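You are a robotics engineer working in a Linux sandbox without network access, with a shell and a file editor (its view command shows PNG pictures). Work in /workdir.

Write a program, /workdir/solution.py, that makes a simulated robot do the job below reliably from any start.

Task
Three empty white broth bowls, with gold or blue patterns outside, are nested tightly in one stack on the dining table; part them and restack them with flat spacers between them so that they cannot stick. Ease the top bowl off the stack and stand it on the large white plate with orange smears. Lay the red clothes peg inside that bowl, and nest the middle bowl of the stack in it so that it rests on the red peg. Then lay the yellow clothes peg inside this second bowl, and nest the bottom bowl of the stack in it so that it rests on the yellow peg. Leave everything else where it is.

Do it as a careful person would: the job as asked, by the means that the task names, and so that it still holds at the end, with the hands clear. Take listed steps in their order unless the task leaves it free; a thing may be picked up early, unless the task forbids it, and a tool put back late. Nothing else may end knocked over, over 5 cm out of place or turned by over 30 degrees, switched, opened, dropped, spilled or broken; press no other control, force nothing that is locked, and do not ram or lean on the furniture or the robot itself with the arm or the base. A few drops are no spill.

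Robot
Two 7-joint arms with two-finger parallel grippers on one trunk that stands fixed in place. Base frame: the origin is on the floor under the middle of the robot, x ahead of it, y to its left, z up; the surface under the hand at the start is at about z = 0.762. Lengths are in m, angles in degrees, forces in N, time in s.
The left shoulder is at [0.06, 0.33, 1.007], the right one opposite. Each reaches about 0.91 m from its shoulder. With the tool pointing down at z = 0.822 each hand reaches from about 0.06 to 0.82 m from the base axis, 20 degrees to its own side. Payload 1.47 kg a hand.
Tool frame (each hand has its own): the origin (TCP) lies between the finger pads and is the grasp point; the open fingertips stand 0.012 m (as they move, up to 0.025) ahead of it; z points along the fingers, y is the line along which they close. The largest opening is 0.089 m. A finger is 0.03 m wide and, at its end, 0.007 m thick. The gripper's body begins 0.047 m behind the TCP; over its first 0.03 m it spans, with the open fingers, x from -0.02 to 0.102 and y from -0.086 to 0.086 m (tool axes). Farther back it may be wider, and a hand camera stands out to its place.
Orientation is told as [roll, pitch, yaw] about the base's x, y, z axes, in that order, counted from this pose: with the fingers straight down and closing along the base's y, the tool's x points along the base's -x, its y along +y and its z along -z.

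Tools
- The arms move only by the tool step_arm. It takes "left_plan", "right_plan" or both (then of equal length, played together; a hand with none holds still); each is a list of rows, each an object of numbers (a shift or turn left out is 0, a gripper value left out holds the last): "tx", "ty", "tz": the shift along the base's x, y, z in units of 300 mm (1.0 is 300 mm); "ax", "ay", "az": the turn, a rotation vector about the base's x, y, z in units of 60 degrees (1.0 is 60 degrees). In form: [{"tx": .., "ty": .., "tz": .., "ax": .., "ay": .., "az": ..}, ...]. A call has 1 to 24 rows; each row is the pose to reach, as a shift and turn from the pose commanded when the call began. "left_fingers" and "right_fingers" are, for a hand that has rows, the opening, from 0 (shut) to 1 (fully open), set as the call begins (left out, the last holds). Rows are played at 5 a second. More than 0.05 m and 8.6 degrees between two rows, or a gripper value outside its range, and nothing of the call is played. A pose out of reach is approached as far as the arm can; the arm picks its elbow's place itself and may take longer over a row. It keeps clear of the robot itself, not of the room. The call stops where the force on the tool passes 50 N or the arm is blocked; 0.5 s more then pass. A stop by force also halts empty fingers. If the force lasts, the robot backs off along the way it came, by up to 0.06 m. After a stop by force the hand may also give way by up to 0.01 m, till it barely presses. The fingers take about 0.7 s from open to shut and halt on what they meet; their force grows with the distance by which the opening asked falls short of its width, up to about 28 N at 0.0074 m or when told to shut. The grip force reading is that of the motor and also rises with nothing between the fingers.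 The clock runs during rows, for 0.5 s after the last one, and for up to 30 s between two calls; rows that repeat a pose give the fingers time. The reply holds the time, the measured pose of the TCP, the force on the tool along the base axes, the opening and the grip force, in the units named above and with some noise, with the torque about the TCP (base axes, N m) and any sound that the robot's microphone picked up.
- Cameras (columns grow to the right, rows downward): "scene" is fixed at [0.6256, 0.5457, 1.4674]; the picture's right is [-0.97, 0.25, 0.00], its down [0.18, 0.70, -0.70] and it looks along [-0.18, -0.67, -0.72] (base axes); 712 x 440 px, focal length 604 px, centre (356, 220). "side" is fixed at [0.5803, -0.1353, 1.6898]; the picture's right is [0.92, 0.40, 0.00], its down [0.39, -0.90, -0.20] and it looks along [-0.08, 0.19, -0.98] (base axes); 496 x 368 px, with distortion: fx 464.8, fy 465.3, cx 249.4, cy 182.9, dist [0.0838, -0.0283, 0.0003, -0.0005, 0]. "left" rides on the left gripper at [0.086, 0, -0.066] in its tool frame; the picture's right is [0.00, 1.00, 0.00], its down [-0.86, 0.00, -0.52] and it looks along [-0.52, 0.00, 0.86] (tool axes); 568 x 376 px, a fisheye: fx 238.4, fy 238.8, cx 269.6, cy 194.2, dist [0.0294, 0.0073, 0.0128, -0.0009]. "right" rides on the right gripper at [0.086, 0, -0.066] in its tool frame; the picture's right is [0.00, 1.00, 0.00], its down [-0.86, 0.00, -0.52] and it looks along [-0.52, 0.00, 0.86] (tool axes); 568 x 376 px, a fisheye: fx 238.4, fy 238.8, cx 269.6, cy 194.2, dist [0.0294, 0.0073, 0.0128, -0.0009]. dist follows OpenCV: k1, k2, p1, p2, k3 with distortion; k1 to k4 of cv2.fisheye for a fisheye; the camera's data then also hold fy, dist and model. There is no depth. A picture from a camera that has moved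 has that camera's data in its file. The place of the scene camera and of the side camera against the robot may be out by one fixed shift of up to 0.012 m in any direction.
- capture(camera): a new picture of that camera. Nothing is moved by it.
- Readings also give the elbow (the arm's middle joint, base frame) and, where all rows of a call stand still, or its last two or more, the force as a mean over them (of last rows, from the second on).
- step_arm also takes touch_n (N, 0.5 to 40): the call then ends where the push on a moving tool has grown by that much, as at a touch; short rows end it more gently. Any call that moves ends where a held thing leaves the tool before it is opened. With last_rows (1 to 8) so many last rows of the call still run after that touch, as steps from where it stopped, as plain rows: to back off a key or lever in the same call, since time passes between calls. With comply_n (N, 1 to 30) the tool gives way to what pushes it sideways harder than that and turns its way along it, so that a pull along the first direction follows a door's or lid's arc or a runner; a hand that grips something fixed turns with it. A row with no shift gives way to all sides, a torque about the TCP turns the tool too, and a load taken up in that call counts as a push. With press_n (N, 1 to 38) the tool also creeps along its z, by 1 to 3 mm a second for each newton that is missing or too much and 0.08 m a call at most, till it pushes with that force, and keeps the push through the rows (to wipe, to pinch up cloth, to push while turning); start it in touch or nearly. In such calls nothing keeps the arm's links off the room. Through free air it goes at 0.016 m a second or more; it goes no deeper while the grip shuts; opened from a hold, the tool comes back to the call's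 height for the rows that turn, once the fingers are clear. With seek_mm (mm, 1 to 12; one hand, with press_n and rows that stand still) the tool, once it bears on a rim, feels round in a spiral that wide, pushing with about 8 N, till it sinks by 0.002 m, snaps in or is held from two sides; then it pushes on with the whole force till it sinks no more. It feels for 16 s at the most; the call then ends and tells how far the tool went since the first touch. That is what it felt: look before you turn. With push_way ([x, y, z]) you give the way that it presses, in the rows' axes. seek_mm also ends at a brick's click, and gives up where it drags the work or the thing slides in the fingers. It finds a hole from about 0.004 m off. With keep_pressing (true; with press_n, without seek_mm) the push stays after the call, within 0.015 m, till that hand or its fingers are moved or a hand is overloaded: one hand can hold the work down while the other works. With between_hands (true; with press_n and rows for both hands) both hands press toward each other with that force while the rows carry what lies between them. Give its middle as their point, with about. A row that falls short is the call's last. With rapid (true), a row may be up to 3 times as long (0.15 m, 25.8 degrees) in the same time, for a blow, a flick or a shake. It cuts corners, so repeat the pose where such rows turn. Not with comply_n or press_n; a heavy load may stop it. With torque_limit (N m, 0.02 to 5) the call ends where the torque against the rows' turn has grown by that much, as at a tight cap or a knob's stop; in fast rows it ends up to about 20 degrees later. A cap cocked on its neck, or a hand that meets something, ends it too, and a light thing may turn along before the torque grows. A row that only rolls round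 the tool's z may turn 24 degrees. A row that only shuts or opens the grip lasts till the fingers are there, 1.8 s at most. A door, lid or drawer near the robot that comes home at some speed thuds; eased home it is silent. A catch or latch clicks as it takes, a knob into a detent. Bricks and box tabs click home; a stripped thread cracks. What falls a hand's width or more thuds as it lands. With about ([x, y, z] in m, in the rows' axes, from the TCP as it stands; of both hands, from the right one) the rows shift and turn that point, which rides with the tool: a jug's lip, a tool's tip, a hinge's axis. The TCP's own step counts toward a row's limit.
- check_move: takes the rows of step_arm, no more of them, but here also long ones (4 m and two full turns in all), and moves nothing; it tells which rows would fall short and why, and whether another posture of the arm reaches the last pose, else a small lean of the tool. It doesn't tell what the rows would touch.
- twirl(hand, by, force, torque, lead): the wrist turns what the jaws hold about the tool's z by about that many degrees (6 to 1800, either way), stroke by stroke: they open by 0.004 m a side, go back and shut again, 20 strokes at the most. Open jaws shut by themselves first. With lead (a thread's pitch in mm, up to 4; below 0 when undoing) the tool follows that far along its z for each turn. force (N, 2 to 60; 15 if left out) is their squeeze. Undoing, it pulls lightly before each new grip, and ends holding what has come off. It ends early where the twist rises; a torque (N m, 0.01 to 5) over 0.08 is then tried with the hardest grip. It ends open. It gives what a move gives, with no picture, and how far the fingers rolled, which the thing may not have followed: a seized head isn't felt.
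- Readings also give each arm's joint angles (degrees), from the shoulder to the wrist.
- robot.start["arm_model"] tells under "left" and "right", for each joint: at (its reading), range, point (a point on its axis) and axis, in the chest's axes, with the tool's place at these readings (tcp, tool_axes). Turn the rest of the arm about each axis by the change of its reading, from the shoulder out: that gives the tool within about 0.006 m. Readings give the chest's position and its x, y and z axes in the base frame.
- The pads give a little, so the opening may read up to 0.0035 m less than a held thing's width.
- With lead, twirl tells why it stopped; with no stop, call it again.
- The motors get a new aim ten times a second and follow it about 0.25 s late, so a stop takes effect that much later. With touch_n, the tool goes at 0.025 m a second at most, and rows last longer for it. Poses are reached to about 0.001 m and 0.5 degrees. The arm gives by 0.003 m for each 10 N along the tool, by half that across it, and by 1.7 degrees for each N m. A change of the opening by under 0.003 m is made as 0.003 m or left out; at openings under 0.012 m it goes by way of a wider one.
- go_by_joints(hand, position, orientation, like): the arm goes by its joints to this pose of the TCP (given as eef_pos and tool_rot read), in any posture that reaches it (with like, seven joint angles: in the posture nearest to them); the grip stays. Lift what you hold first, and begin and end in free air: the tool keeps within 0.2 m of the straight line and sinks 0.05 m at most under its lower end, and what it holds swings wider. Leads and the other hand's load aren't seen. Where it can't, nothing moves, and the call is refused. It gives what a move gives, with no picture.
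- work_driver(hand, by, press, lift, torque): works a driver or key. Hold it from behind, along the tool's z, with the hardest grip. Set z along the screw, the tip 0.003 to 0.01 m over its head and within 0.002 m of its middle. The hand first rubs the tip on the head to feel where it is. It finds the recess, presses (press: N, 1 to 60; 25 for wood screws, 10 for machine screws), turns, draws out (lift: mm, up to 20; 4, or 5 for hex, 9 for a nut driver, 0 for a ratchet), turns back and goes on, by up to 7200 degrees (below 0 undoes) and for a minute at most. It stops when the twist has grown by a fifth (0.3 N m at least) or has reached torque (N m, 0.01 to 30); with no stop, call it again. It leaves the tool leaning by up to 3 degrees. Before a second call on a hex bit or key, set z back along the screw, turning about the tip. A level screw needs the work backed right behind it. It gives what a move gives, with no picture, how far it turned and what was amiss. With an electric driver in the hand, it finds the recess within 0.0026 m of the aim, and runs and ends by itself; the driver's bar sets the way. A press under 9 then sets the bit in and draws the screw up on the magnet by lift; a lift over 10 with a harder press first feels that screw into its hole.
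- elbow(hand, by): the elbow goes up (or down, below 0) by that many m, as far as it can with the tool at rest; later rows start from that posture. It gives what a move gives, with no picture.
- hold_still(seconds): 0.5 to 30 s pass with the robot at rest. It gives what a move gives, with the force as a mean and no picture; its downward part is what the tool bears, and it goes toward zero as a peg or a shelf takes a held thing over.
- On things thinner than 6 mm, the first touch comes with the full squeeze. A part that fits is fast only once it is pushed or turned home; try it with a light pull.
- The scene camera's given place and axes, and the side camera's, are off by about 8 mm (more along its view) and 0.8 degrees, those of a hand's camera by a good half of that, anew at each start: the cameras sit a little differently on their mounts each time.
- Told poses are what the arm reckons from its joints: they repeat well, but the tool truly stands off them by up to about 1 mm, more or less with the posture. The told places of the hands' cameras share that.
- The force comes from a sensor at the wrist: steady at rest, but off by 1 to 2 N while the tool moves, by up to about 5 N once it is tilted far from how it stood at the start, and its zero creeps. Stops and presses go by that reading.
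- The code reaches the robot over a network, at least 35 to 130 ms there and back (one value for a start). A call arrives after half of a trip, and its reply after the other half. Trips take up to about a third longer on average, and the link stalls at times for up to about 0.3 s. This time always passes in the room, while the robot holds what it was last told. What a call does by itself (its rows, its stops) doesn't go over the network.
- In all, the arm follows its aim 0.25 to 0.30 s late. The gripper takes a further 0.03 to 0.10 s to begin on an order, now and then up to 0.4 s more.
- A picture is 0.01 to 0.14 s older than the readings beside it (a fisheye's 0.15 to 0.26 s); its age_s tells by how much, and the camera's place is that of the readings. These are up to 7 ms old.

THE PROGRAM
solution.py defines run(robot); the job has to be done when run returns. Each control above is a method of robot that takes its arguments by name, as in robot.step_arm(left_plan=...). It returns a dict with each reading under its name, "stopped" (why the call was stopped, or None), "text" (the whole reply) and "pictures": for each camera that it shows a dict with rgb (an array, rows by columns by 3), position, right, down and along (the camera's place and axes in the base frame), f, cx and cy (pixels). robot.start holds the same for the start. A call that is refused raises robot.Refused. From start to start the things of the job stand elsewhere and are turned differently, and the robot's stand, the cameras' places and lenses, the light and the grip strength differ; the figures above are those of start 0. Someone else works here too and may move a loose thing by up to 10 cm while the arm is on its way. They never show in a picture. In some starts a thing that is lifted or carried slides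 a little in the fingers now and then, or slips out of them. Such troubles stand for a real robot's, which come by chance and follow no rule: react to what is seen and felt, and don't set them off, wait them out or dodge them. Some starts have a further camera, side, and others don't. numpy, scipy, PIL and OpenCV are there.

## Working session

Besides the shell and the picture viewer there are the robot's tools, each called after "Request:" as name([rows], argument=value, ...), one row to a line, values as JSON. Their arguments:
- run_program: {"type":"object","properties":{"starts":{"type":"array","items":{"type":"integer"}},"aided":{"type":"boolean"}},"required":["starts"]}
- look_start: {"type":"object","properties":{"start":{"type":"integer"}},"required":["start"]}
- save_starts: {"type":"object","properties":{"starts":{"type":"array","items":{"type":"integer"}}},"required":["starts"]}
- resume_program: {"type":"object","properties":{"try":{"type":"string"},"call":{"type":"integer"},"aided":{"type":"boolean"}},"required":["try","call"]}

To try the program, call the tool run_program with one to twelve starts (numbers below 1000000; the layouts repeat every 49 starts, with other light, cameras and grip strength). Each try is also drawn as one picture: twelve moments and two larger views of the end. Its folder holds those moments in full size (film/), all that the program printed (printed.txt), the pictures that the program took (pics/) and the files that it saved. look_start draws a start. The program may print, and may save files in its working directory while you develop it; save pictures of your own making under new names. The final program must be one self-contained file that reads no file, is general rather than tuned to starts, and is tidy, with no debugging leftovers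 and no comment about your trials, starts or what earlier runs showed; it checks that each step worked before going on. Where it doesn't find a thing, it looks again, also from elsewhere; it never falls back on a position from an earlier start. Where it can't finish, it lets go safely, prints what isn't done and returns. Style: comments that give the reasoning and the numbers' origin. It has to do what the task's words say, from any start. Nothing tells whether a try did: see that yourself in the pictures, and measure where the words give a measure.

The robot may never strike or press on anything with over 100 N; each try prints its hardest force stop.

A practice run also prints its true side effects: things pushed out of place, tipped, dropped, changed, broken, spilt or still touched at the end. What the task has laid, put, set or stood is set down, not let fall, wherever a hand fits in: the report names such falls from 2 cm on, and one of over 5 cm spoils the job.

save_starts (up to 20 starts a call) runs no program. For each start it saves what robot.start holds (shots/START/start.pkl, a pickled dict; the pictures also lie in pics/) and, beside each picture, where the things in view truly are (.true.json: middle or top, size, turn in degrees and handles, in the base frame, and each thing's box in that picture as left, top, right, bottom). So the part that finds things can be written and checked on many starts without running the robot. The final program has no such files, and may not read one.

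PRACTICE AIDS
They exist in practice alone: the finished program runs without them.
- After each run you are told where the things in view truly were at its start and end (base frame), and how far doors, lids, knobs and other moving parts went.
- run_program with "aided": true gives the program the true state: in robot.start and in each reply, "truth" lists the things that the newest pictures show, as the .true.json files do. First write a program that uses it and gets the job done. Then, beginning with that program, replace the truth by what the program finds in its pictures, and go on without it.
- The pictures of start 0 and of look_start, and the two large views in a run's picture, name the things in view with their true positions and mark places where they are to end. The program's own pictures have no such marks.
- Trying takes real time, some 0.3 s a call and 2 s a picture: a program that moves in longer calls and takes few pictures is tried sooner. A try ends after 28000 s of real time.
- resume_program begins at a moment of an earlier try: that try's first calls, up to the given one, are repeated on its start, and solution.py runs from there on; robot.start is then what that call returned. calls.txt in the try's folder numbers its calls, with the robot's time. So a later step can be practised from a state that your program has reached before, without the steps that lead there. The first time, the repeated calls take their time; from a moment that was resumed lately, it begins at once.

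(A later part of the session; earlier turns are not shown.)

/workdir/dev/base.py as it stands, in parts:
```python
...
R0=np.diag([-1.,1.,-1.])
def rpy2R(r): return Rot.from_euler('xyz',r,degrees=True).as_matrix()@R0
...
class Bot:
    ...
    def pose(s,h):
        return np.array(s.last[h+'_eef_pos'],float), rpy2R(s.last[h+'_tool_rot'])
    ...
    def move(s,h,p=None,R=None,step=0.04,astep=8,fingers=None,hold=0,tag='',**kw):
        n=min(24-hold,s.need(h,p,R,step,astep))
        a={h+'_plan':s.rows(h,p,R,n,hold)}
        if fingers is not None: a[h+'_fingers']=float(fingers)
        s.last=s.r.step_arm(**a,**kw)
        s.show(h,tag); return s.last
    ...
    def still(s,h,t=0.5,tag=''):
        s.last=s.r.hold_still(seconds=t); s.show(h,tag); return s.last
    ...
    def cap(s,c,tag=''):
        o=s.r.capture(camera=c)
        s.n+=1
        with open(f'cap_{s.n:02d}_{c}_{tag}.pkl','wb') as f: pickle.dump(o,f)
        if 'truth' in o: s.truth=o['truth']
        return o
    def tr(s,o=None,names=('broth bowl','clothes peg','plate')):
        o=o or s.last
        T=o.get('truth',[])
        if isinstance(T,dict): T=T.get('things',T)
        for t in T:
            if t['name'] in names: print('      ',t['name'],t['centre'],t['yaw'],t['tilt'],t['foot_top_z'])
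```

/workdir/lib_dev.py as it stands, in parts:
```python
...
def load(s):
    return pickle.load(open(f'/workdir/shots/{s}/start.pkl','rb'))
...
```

View /tmp/a.png

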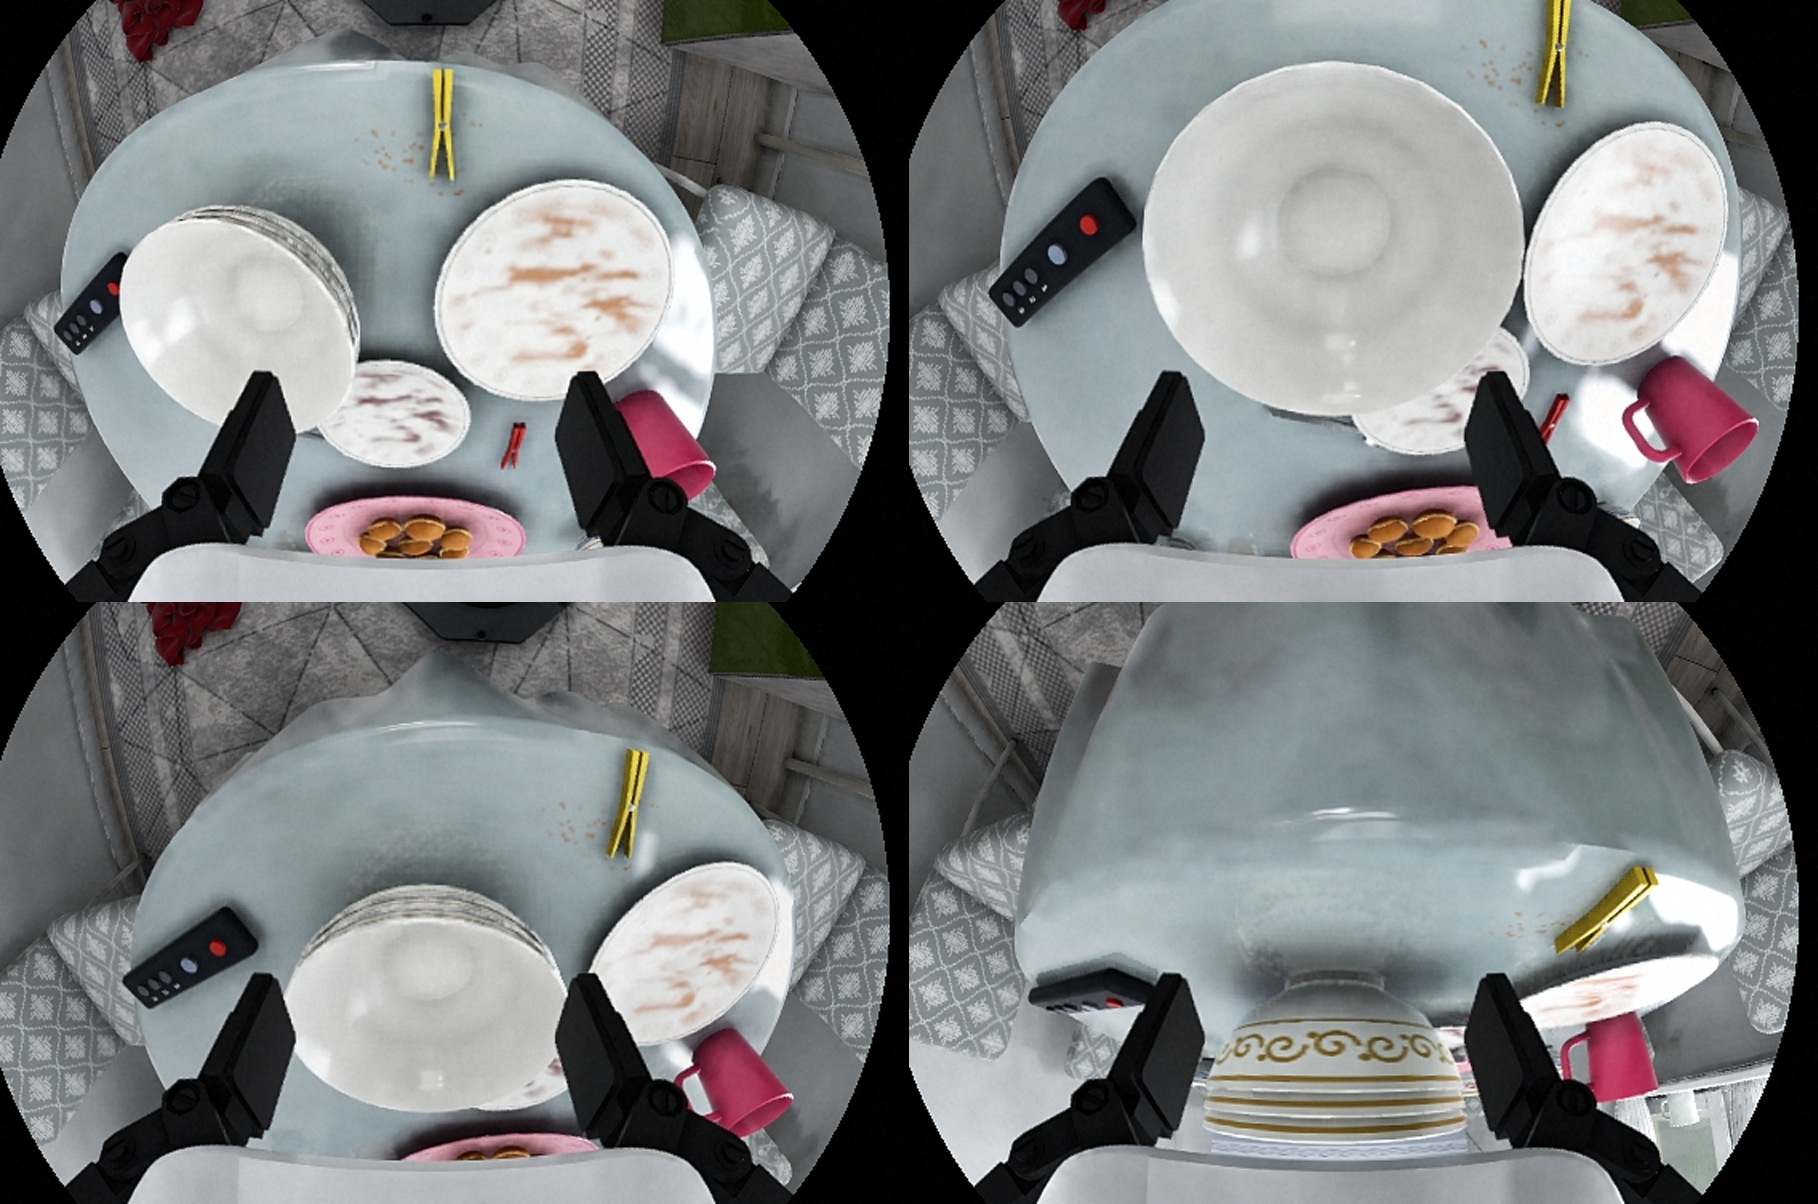

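```bash
cd /workdir; cat > dev/cam.py <<'E'
import numpy as np, cv2
def project(c,P):
    P=np.asarray(P,float); d=P-c['position']
    x,y,z=d@c['right'],d@c['down'],d@c['along']
    fy=c.get('fy',c['f']); m=c.get('model')
    if m=='fisheye':
        r=np.hypot(x,y); th=np.arctan2(r,z); k=c['dist']; t2=th*th
        s=th*(1+t2*(k[0]+t2*(k[1]+t2*(k[2]+t2*k[3]))))/np.maximum(r,1e-9)
        u,v=x*s,y*s
    else:
        u,v=x/z,y/z
        if m:
            k1,k2,p1,p2,k3=c['dist']; r2=u*u+v*v; s=1+r2*(k1+r2*(k2+r2*k3))
            u,v=u*s+2*p1*u*v+p2*(r2+2*u*u), v*s+p1*(r2+2*v*v)+2*p2*u*v
    return np.stack([c['cx']+c['f']*u,c['cy']+fy*v],-1)
def ortho(c,o,e1,e2,w,h,res):
    a,b=np.meshgrid(np.arange(w)*res,np.arange(h)*res)
    P=np.asarray(o)+a[...,None]*np.asarray(e1)+b[...,None]*np.asarray(e2)
    uv=project(c,P).astype(np.float32)
    return cv2.remap(c['rgb'],uv[...,0],uv[...,1],cv2.INTER_CUBIC)
E
python3 -c "
import sys; sys.path.insert(0,'dev')
from cam import *
import pickle
c=pickle.load(open('runs/004_start0/cap_05_left_.pkl','rb'))['pictures']['left']; print({k:v for k,v in c.items() if k!='rgb'})
res=0.0002
im=ortho(c,[0.52,-0.02,0.88],[0,-1,0],[0,0,-1],1000,650,res)[:,:,::-1].copy()
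c2=pickle.load(open('runs/004_start0/cap_03_left_.pkl','rb'))['pictures']['left']
im2=ortho(c2,[0.64,-0.02,0.857],[0,-1,0],[-1,0,0],1000,1000,res)[:,:,::-1].copy()
cv2.circle(im2,(500,500),400,(0,0,255),1); cv2.circle(im2,(500,500),380,(255,0,0),1)
# overlay circles on the raw picture
big=cv2.resize(c['rgb'][:,:,::-1],None,fx=5,fy=5,interpolation=cv2.INTER_CUBIC)
a=np.linspace(0,2*np.pi,200)
for r,z in [(0.08,0.835),(0.08,0.846),(0.08,0.857),(0.033,0.762)]:
    uv=(project(c,np.c_[0.54+r*np.cos(a),-0.12+r*np.sin(a),a*0+z])+.5)*5
    for p in uv: cv2.circle(big,(int(p[0]),int(p[1])),1,(0,0,255),-1)
cv2.imwrite('/tmp/a.png',np.hstack([im2,big[880:1880,850:1850]]))
"
```

```text
{'position': array([ 0.2899, -0.1197,  0.8344]), 'right': array([0.0028, 1.    , 0.0037]), 'down': array([ 0.4826, -0.0045,  0.8759]), 'along': array([ 8.759e-01, -6.000e-04, -4.826e-01]), 'f': 238.4, 'cx': 269.6, 'cy': 194.2, 'fy': 238.8, 'dist': array([ 0.0294,  0.0073,  0.0128, -0.0009]), 'model': 'fisheye', 'age_s': 0.229}
```

View /tmp/a.png

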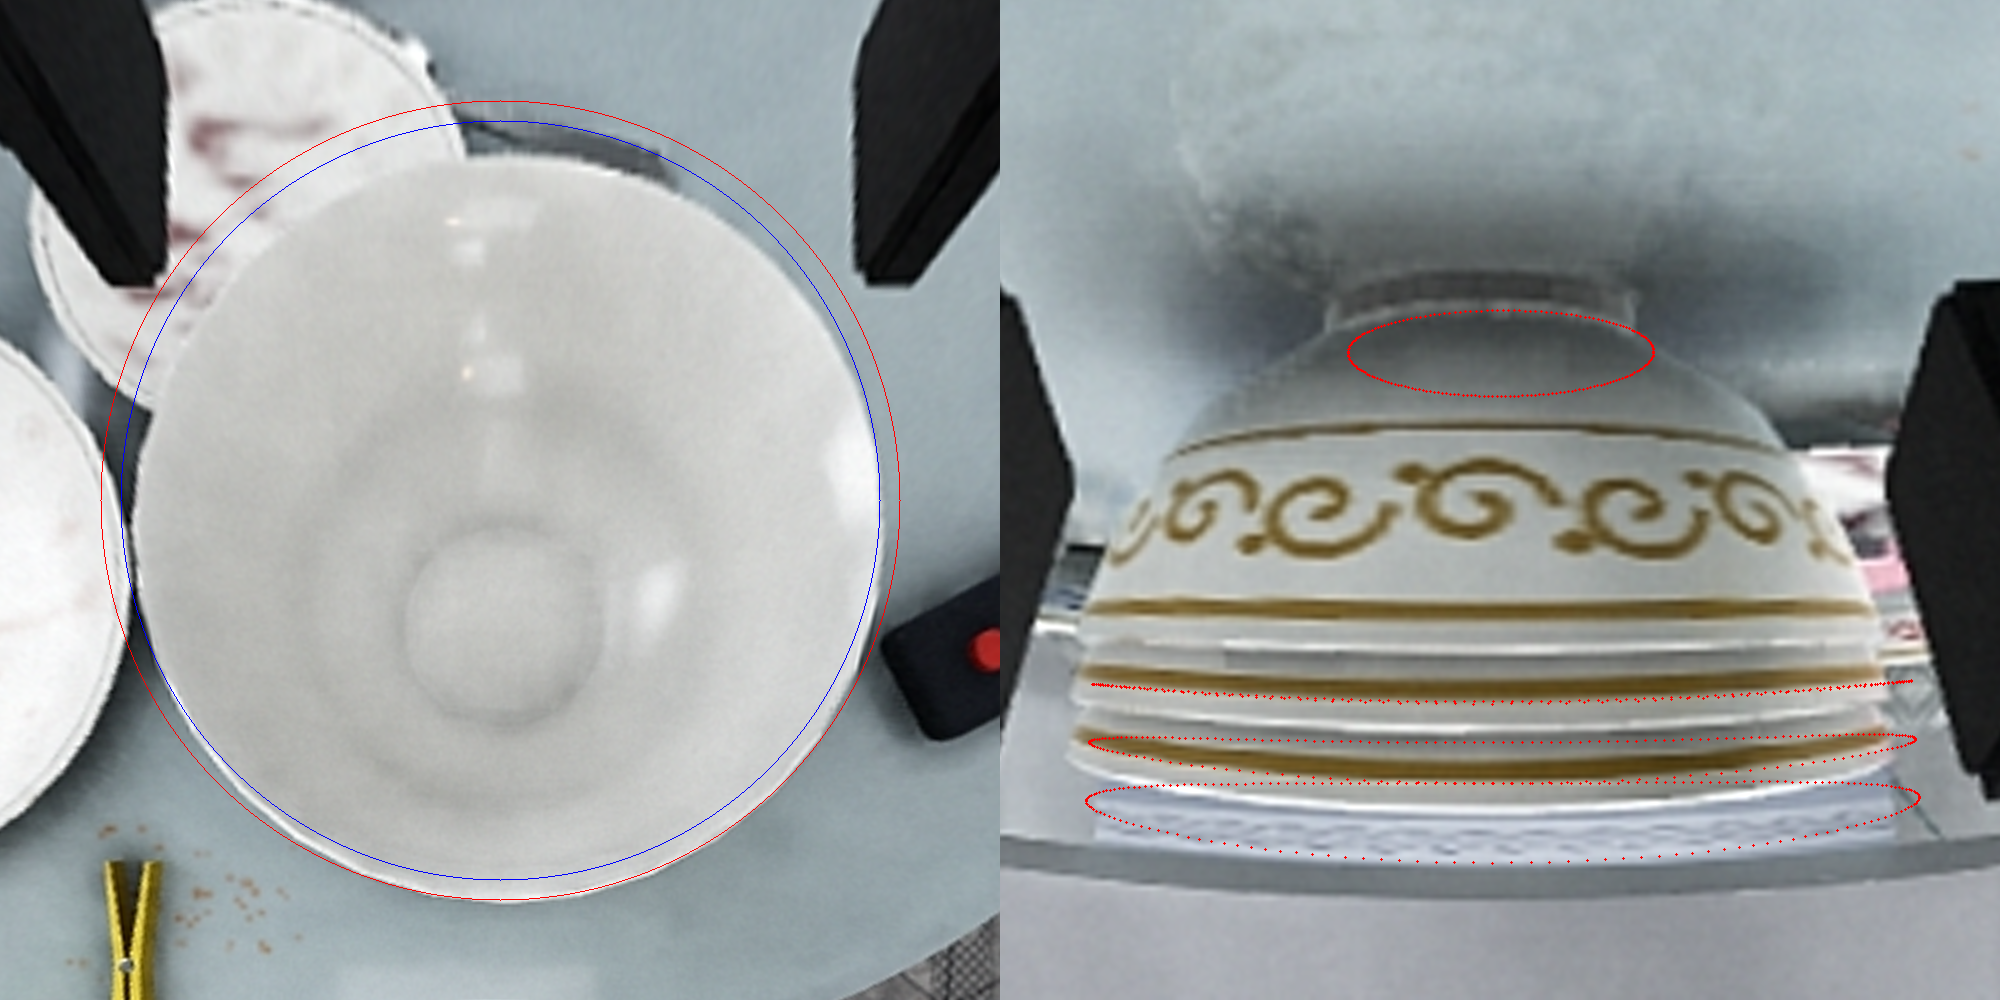

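```bash
cd /workdir; cat > dev/e2.py <<'E'
def run(robot):
    b=Bot(robot); h='right'; c=np.array([0.54,-0.12])
    b.move(h,[0.54,-0.2,0.92],R0,fingers=0.0)
    for r,z0 in ((0.075,0.868),(0.06,0.85),(0.05,0.83),(0.04,0.82),(0.03,0.815),(0.02,0.81),(0.0,0.81)):
        b.move(h,[c[0],c[1]-r,z0+0.024],R0,tag=f'r{r}')
        b.move(h,[c[0],c[1]-r,z0+0.024-0.035],R0,step=0.002,touch_n=1.0,tag=f'touch{r}')
    b.move(h,[c[0],c[1],0.92],R0,fingers=0.3)
    b.tr()
    for th in (15,):
        R=rpy2R([th,0,0]); z=R[:,2]
        rim=np.array([c[0],c[1]-0.077,0.857])
        b.move(h,rim-z*(0.025+0.02),R,hold=1)
        b.cap('right')
        b.move(h,rim+z*(0.009-0.025),R,step=0.004,touch_n=3,tag='down')
        b.move(h,None,None,fingers=0,hold=3,tag='grip'); b.tr()
        b.cap('right')
        p=b.pose(h)[0]
        for dz in (0.002,0.004,0.008,0.015,0.03,0.05,0.08):
            b.move(h,p+[0,0,dz],R,step=0.003,hold=2,tag=f'up{dz}'); b.tr()
        b.cap('right'); b.cap('left'); b.tr(b.cap('scene'))
        b.still(h,3); b.tr()
E
cat dev/base.py dev/e2.py > solution.py
```

```text
(no output)
```

Request:
run_program(starts=[0], aided=true)

```text
start 0: the program ran to its end; ended at 48 s after 32 calls; force stops 0; side effects: kese gold is still touched; picture: runs/005_start0/film.png
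truly, at the start (base frame, m): broth bowl middle [0.54, -0.12, 0.821], turned -90.0 degrees; plate middle [0.56, 0.105, 0.771], turned -90.0 degrees; clothes peg middle [0.742, 0.092, 0.766], turned -92.0 degrees; broth bowl middle [0.54, -0.12, 0.81], turned -90.0 degrees; clothes peg middle [0.43, 0.01, 0.766], turned -90.0 degrees; broth bowl middle [0.54, -0.12, 0.798], turned -90.0 degrees; remote power button middle [0.536, -0.28, 0.781], slid to -0.0 (shut 0.0, open 0.002); remote channel button middle [0.555, -0.316, 0.781], slid to -0.0 (shut 0.0, open 0.002); remote number one button middle [0.57, -0.348, 0.781], slid to -0.0 (shut 0.0, open 0.002); remote control middle [0.565, -0.335, 0.77], turned 28.0 degrees; remote number two button middle [0.58, -0.367, 0.781], slid to -0.0 (shut 0.0, open 0.002); remote number three button middle [0.589, -0.386, 0.781], slid to -0.0 (shut 0.0, open 0.002); saucer middle [0.685, -0.035, 0.771], turned -90.0 degrees; teaspoon middle [0.73, -0.119, 0.765], turned -20.0 degrees; mug middle [0.703, 0.207, 0.815], turned -80.0 degrees
truly, at the end (base frame, m): broth bowl middle [0.541, -0.125, 0.892], turned -91.0 degrees; plate middle [0.56, 0.105, 0.771], turned -90.0 degrees; clothes peg middle [0.742, 0.092, 0.766], turned -92.0 degrees; broth bowl middle [0.54, -0.12, 0.81], turned -91.0 degrees; clothes peg middle [0.43, 0.01, 0.766], turned -90.0 degrees; broth bowl middle [0.54, -0.12, 0.798], turned -91.0 degrees; remote power button middle [0.536, -0.28, 0.781], slid to -0.0 (shut 0.0, open 0.002); remote channel button middle [0.555, -0.316, 0.781], slid to -0.0 (shut 0.0, open 0.002); remote control middle [0.565, -0.335, 0.77], turned 28.0 degrees; remote number one button middle [0.57, -0.348, 0.781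], slid to -0.0 (shut 0.0, open 0.002); remote number two button middle [0.58, -0.367, 0.781], slid to -0.0 (shut 0.0, open 0.002); remote number three button middle [0.589, -0.386, 0.781], slid to -0.0 (shut 0.0, open 0.002); teaspoon middle [0.73, -0.119, 0.765], turned -20.0 degrees; saucer middle [0.685, -0.035, 0.771], turned -90.0 degrees; baursak middle [0.91, -0.06, 0.78], turned -51.0 degrees; baursak middle [0.898, -0.006, 0.782], turned -103.0 degrees
truly, parts that move: remote power button slides from 0 (shut) to 2 (open) mm: -0 at the start, -0 to -0 on the way, -0 at the end; remote channel button slides from 0 (shut) to 2 (open) mm: -0 at the start, -0 to -0 on the way, -0 at the end; remote number one button slides from 0 (shut) to 2 (open) mm: -0 at the start, -0 to -0 on the way, -0 at the end; remote number two button slides from 0 (shut) to 2 (open) mm: -0 at the start, -0 to -0 on the way, -0 at the end; remote number three button slides from 0 (shut) to 2 (open) mm: -0 at the start, -0 to -0 on the way, -0 at the end
       broth bowl [0.54, -0.12, 0.798] -91.0 0 [0.762, 0.835]
up0.03     t=39.2 r p=[0.5399, -0.2011, 0.9034] r=[15.5, -0.1, -0.1] F=[-0.1, -0.2, -2.8] T=[-0.18, -0.03, -0.01] w=0.0076 g=28.0 stop=None pics=[] []
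       broth bowl [0.541, -0.123, 0.844] -91.0 5 [0.801, 0.888]
       plate [0.56, 0.105, 0.771] -90.0 0 [0.762, 0.781]
       clothes peg [0.742, 0.092, 0.766] -92.0 0 [0.762, 0.771]
       broth bowl [0.54, -0.12, 0.81] -91.0 0 [0.773, 0.847]
       clothes peg [0.43, 0.01, 0.766] -90.0 0 [0.762, 0.771]
       broth bowl [0.54, -0.12, 0.798] -91.0 0 [0.762, 0.835]
up0.05     t=41.5 r p=[0.54, -0.2012, 0.9222] r=[15.3, 0.4, -0.1] F=[0.1, -0.2, -2.7] T=[-0.18, 0.0, 0.01] w=0.0076 g=28.0 stop=None pics=[] []
       broth bowl [0.54, -0.124, 0.863] -91.0 5 [0.819, 0.906]
       plate [0.56, 0.105, 0.771] -90.0 0 [0.762, 0.781]
       clothes peg [0.742, 0.092, 0.766] -92.0 0 [0.762, 0.771]
       broth bowl [0.54, -0.12, 0.81] -91.0 0 [0.773, 0.847]
       clothes peg [0.43, 0.01, 0.766] -90.0 0 [0.762, 0.771]
       broth bowl [0.54, -0.12, 0.798] -91.0 0 [0.762, 0.835]
up0.08     t=44.7 r p=[0.5401, -0.2018, 0.9521] r=[15.0, -0.2, 0.0] F=[0.0, -0.2, -2.9] T=[-0.17, 0.0, 0.01] w=0.0076 g=27.8 stop=None pics=[] []
       broth bowl [0.541, -0.125, 0.892] -91.0 5 [0.848, 0.936]
       plate [0.56, 0.105, 0.771] -90.0 0 [0.762, 0.781]
       clothes peg [0.742, 0.092, 0.766] -92.0 0 [0.762, 0.771]
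       broth bowl [0.54, -0.12, 0.81] -91.0 0 [0.773, 0.847]
       clothes peg [0.43, 0.01, 0.766] -90.0 0 [0.762, 0.771]
       broth bowl [0.54, -0.12, 0.798] -91.0 0 [0.762, 0.835]
       broth bowl [0.541, -0.125, 0.892] -91.0 5 [0.848, 0.936]
       plate [0.56, 0.105, 0.771] -90.0 0 [0.762, 0.781]
       clothes peg [0.742, 0.092, 0.766] -92.0 0 [0.762, 0.771]
       broth bowl [0.54, -0.12, 0.81] -91.0 0 [0.773, 0.847]
       clothes peg [0.43, 0.01, 0.766] -90.0 0 [0.762, 0.771]
       broth bowl [0.54, -0.12, 0.798] -91.0 0 [0.762, 0.835]
           t=48.4 r p=[0.5401, -0.2017, 0.9521] r=[15.0, -0.2, 0.0] F=[-0.1, -0.1, -2.9] T=[-0.19, -0.01, 0.0] w=0.0076 g=28.3 stop=None pics=[] []
       broth bowl [0.541, -0.125, 0.892] -91.0 6 [0.847, 0.936]
       plate [0.56, 0.105, 0.771] -90.0 0 [0.762, 0.781]
       clothes peg [0.742, 0.092, 0.766] -92.0 0 [0.762, 0.771]
       broth bowl [0.54, -0.12, 0.81] -91.0 0 [0.773, 0.847]
       clothes peg [0.43, 0.01, 0.766] -90.0 0 [0.762, 0.771]
       broth bowl [0.54, -0.12, 0.798] -91.0 0 [0.762, 0.835]
```

```bash
cd /workdir; grep -v "plate\|clothes" runs/005_start0/printed.txt | cut -c1-190 | head -60; ls runs/005_start0/pics/*.png; python3 -c "
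import cv2,numpy as np,glob
f=sorted(glob.glob('runs/005_start0/pics/*.png'))[4:]
ims=[cv2.resize(cv2.imread(x),(852,564),interpolation=cv2.INTER_CUBIC) for x in f]
cv2.imwrite('/tmp/a.png',np.vstack([np.hstack([ims[0],ims[1]]),np.hstack([ims[2],ims[4]])]))
"
```

```text
           t=1.6 r p=[0.5394, -0.1994, 0.92] r=[-0.2, 0.3, 0.3] F=[-0.4, 0.7, -0.1] T=[-0.12, -0.07, 0.01] w=0.0 g=22.6 stop=None pics=[] []
r0.075     t=2.5 r p=[0.5409, -0.1963, 0.8915] r=[0.1, -0.3, -0.3] F=[0.0, -0.3, -0.3] T=[0.01, -0.01, 0.0] w=0.0 g=22.6 stop=None pics=[] []
touch0.075 t=4.5 r p=[0.5403, -0.1957, 0.8803] r=[0.2, -0.3, -0.3] F=[0.0, -0.1, -0.2] T=[0.0, 0.0, 0.0] w=0.0 g=22.4 stop=stopped in row 8 (right hand): the force on the tool changed by as 
r0.06      t=5.5 r p=[0.5395, -0.1796, 0.8739] r=[-0.2, 0.3, 0.2] F=[-0.3, 0.1, -0.2] T=[-0.03, -0.05, 0.01] w=0.0 g=23.0 stop=None pics=[] []
touch0.06  t=7.9 r p=[0.5401, -0.179, 0.8596] r=[-0.2, 0.3, 0.2] F=[-0.1, 0.7, 0.1] T=[-0.03, 0.03, 0.0] w=0.0 g=22.4 stop=stopped in row 9 (right hand): the force on the tool changed by as 
r0.05      t=8.6 r p=[0.5401, -0.1709, 0.8545] r=[0.2, -0.3, -0.3] F=[0.1, -0.5, -0.3] T=[0.06, 0.01, -0.01] w=0.0 g=23.0 stop=None pics=[] []
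touch0.05  t=10.8 r p=[0.54, -0.1702, 0.8421] r=[0.2, -0.3, -0.3] F=[-0.2, 0.4, 0.1] T=[0.01, 0.0, 0.0] w=0.0 g=22.9 stop=stopped in row 8 (right hand): the force on the tool changed by as m
r0.04      t=11.5 r p=[0.54, -0.1608, 0.8441] r=[-0.1, 0.2, 0.2] F=[0.1, 0.0, -0.9] T=[-0.03, 0.02, 0.0] w=0.0 g=23.0 stop=None pics=[] []
touch0.04  t=14.0 r p=[0.5404, -0.1592, 0.8296] r=[-0.1, 0.2, 0.3] F=[-0.1, 0.4, 0.2] T=[0.0, 0.0, 0.01] w=0.0 g=22.8 stop=stopped in row 10 (right hand): the force on the tool changed by as
r0.03      t=14.8 r p=[0.5399, -0.1506, 0.8396] r=[0.1, -0.2, -0.1] F=[-0.1, 0.0, 0.0] T=[0.0, -0.03, -0.01] w=0.0 g=22.4 stop=None pics=[] []
touch0.03  t=17.4 r p=[0.5396, -0.15, 0.8223] r=[0.1, -0.2, -0.1] F=[0.4, 0.3, 0.1] T=[0.01, 0.01, 0.0] w=0.0 g=22.8 stop=stopped in row 10 (right hand): the force on the tool changed by as 
r0.02      t=18.2 r p=[0.5405, -0.1408, 0.8345] r=[-0.1, 0.2, -0.1] F=[-0.5, -0.7, -0.3] T=[0.09, -0.06, 0.01] w=0.0 g=22.7 stop=None pics=[] []
touch0.02  t=21.0 r p=[0.5395, -0.1402, 0.816] r=[-0.2, 0.3, 0.0] F=[0.0, 0.1, 0.5] T=[0.0, -0.01, 0.02] w=0.0 g=22.1 stop=stopped in row 11 (right hand): the force on the tool changed by as
r0.0       t=21.7 r p=[0.5394, -0.1206, 0.8337] r=[0.1, -0.3, -0.1] F=[0.1, -0.3, -0.2] T=[0.03, 0.02, 0.01] w=0.0 g=22.9 stop=None pics=[] []
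touch0.0   t=24.5 r p=[0.5405, -0.119, 0.8162] r=[0.2, -0.3, 0.0] F=[-0.5, -0.1, 0.4] T=[-0.03, -0.03, 0.01] w=0.0 g=22.6 stop=stopped in row 11 (right hand): the force on the tool changed b
           t=25.8 r p=[0.5391, -0.1202, 0.9205] r=[0.1, -0.1, 0.0] F=[0.0, 0.0, 0.0] T=[-0.01, -0.01, 0.0] w=0.0268 g=0.0 stop=None pics=[] []
       broth bowl [0.54, -0.12, 0.821] -90.0 1 [0.783, 0.859]
       broth bowl [0.54, -0.12, 0.81] -90.0 0 [0.772, 0.847]
       broth bowl [0.54, -0.12, 0.798] -90.0 0 [0.762, 0.835]
           t=27.8 r p=[0.5406, -0.209, 0.9001] r=[14.9, 0.2, 0.4] F=[0.3, 0.1, 0.6] T=[-0.02, 0.02, 0.01] w=0.0268 g=0.1 stop=None pics=[] []
down       t=30.0 r p=[0.5404, -0.2015, 0.8724] r=[15.0, 0.3, -0.1] F=[-0.1, -0.1, 0.0] T=[0.01, -0.02, 0.01] w=0.0268 g=0.1 stop=None pics=[] []
grip       t=31.8 r p=[0.54, -0.2011, 0.8725] r=[15.1, 0.3, -0.1] F=[-0.5, 0.0, 0.3] T=[0.05, 0.02, 0.05] w=0.008 g=28.0 stop=None pics=[] []
       broth bowl [0.54, -0.12, 0.821] -91.0 1 [0.783, 0.859]
       broth bowl [0.54, -0.12, 0.81] -91.0 0 [0.773, 0.847]
       broth bowl [0.54, -0.12, 0.798] -91.0 0 [0.762, 0.835]
up0.002    t=33.0 r p=[0.5401, -0.2008, 0.8738] r=[15.0, 0.0, 0.1] F=[-1.2, 0.7, -1.0] T=[-0.03, 0.07, 0.11] w=0.0076 g=27.5 stop=None pics=[] []
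       broth bowl [0.54, -0.12, 0.821] -91.0 0 [0.784, 0.858]
       broth bowl [0.54, -0.12, 0.81] -91.0 0 [0.773, 0.847]
       broth bowl [0.54, -0.12, 0.798] -91.0 0 [0.762, 0.835]
up0.004    t=34.1 r p=[0.5398, -0.2009, 0.8768] r=[14.9, -0.1, 0.0] F=[-0.6, 0.3, -1.9] T=[-0.06, 0.01, 0.04] w=0.0076 g=27.5 stop=None pics=[] []
       broth bowl [0.541, -0.121, 0.821] -91.0 2 [0.782, 0.86]
       broth bowl [0.54, -0.12, 0.81] -91.0 0 [0.773, 0.846]
       broth bowl [0.54, -0.12, 0.798] -91.0 0 [0.762, 0.835]
up0.008    t=35.5 r p=[0.5403, -0.2016, 0.8802] r=[14.8, -0.1, 0.0] F=[-0.6, 0.9, -2.2] T=[-0.18, 0.03, 0.04] w=0.0076 g=27.9 stop=None pics=[] []
       broth bowl [0.541, -0.123, 0.823] -91.0 3 [0.782, 0.864]
       broth bowl [0.54, -0.12, 0.81] -91.0 0 [0.773, 0.847]
       broth bowl [0.54, -0.12, 0.798] -91.0 0 [0.762, 0.835]
up0.015    t=37.0 r p=[0.5398, -0.2009, 0.8875] r=[14.6, -0.2, -0.1] F=[-0.2, 0.0, -2.7] T=[-0.2, -0.04, -0.02] w=0.0076 g=28.0 stop=None pics=[] []
       broth bowl [0.541, -0.124, 0.828] -91.0 5 [0.783, 0.872]
       broth bowl [0.54, -0.12, 0.81] -91.0 0 [0.773, 0.847]
       broth bowl [0.54, -0.12, 0.798] -91.0 0 [0.762, 0.835]
up0.03     t=39.2 r p=[0.5399, -0.2011, 0.9034] r=[15.5, -0.1, -0.1] F=[-0.1, -0.2, -2.8] T=[-0.18, -0.03, -0.01] w=0.0076 g=28.0 stop=None pics=[] []
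       broth bowl [0.541, -0.123, 0.844] -91.0 5 [0.801, 0.888]
       broth bowl [0.54, -0.12, 0.81] -91.0 0 [0.773, 0.847]
       broth bowl [0.54, -0.12, 0.798] -91.0 0 [0.762, 0.835]
up0.05     t=41.5 r p=[0.54, -0.2012, 0.9222] r=[15.3, 0.4, -0.1] F=[0.1, -0.2, -2.7] T=[-0.18, 0.0, 0.01] w=0.0076 g=28.0 stop=None pics=[] []
       broth bowl [0.54, -0.124, 0.863] -91.0 5 [0.819, 0.906]
       broth bowl [0.54, -0.12, 0.81] -91.0 0 [0.773, 0.847]
       broth bowl [0.54, -0.12, 0.798] -91.0 0 [0.762, 0.835]
up0.08     t=44.7 r p=[0.5401, -0.2018, 0.9521] r=[15.0, -0.2, 0.0] F=[0.0, -0.2, -2.9] T=[-0.17, 0.0, 0.01] w=0.0076 g=27.8 stop=None pics=[] []
       broth bowl [0.541, -0.125, 0.892] -91.0 5 [0.848, 0.936]
       broth bowl [0.54, -0.12, 0.81] -91.0 0 [0.773, 0.847]
       broth bowl [0.54, -0.12, 0.798] -91.0 0 [0.762, 0.835]
       broth bowl [0.541, -0.125, 0.892] -91.0 5 [0.848, 0.936]
       broth bowl [0.54, -0.12, 0.81] -91.0 0 [0.773, 0.847]
       broth bowl [0.54, -0.12, 0.798] -91.0 0 [0.762, 0.835]
           t=48.4 r p=[0.5401, -0.2017, 0.9521] r=[15.0, -0.2, 0.0] F=[-0.1, -0.1, -2.9] T=[-0.19, -0.01, 0.0] w=0.0076 g=28.3 stop=None pics=[] []
       broth bowl [0.541, -0.125, 0.892] -91.0 6 [0.847, 0.936]
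       broth bowl [0.54, -0.12, 0.81] -91.0 0 [0.773, 0.847]
       broth bowl [0.54, -0.12, 0.798] -91.0 0 [0.762, 0.835]
runs/005_start0/pics/000_left.png
runs/005_start0/pics/000_right.png
runs/005_start0/pics/000_scene.png
runs/005_start0/pics/000_side.png
runs/005_start0/pics/022_right.png
runs/005_start0/pics/026_right.png
runs/005_start0/pics/036_right.png
runs/005_start0/pics/037_left.png
runs/005_start0/pics/038_scene.png
```

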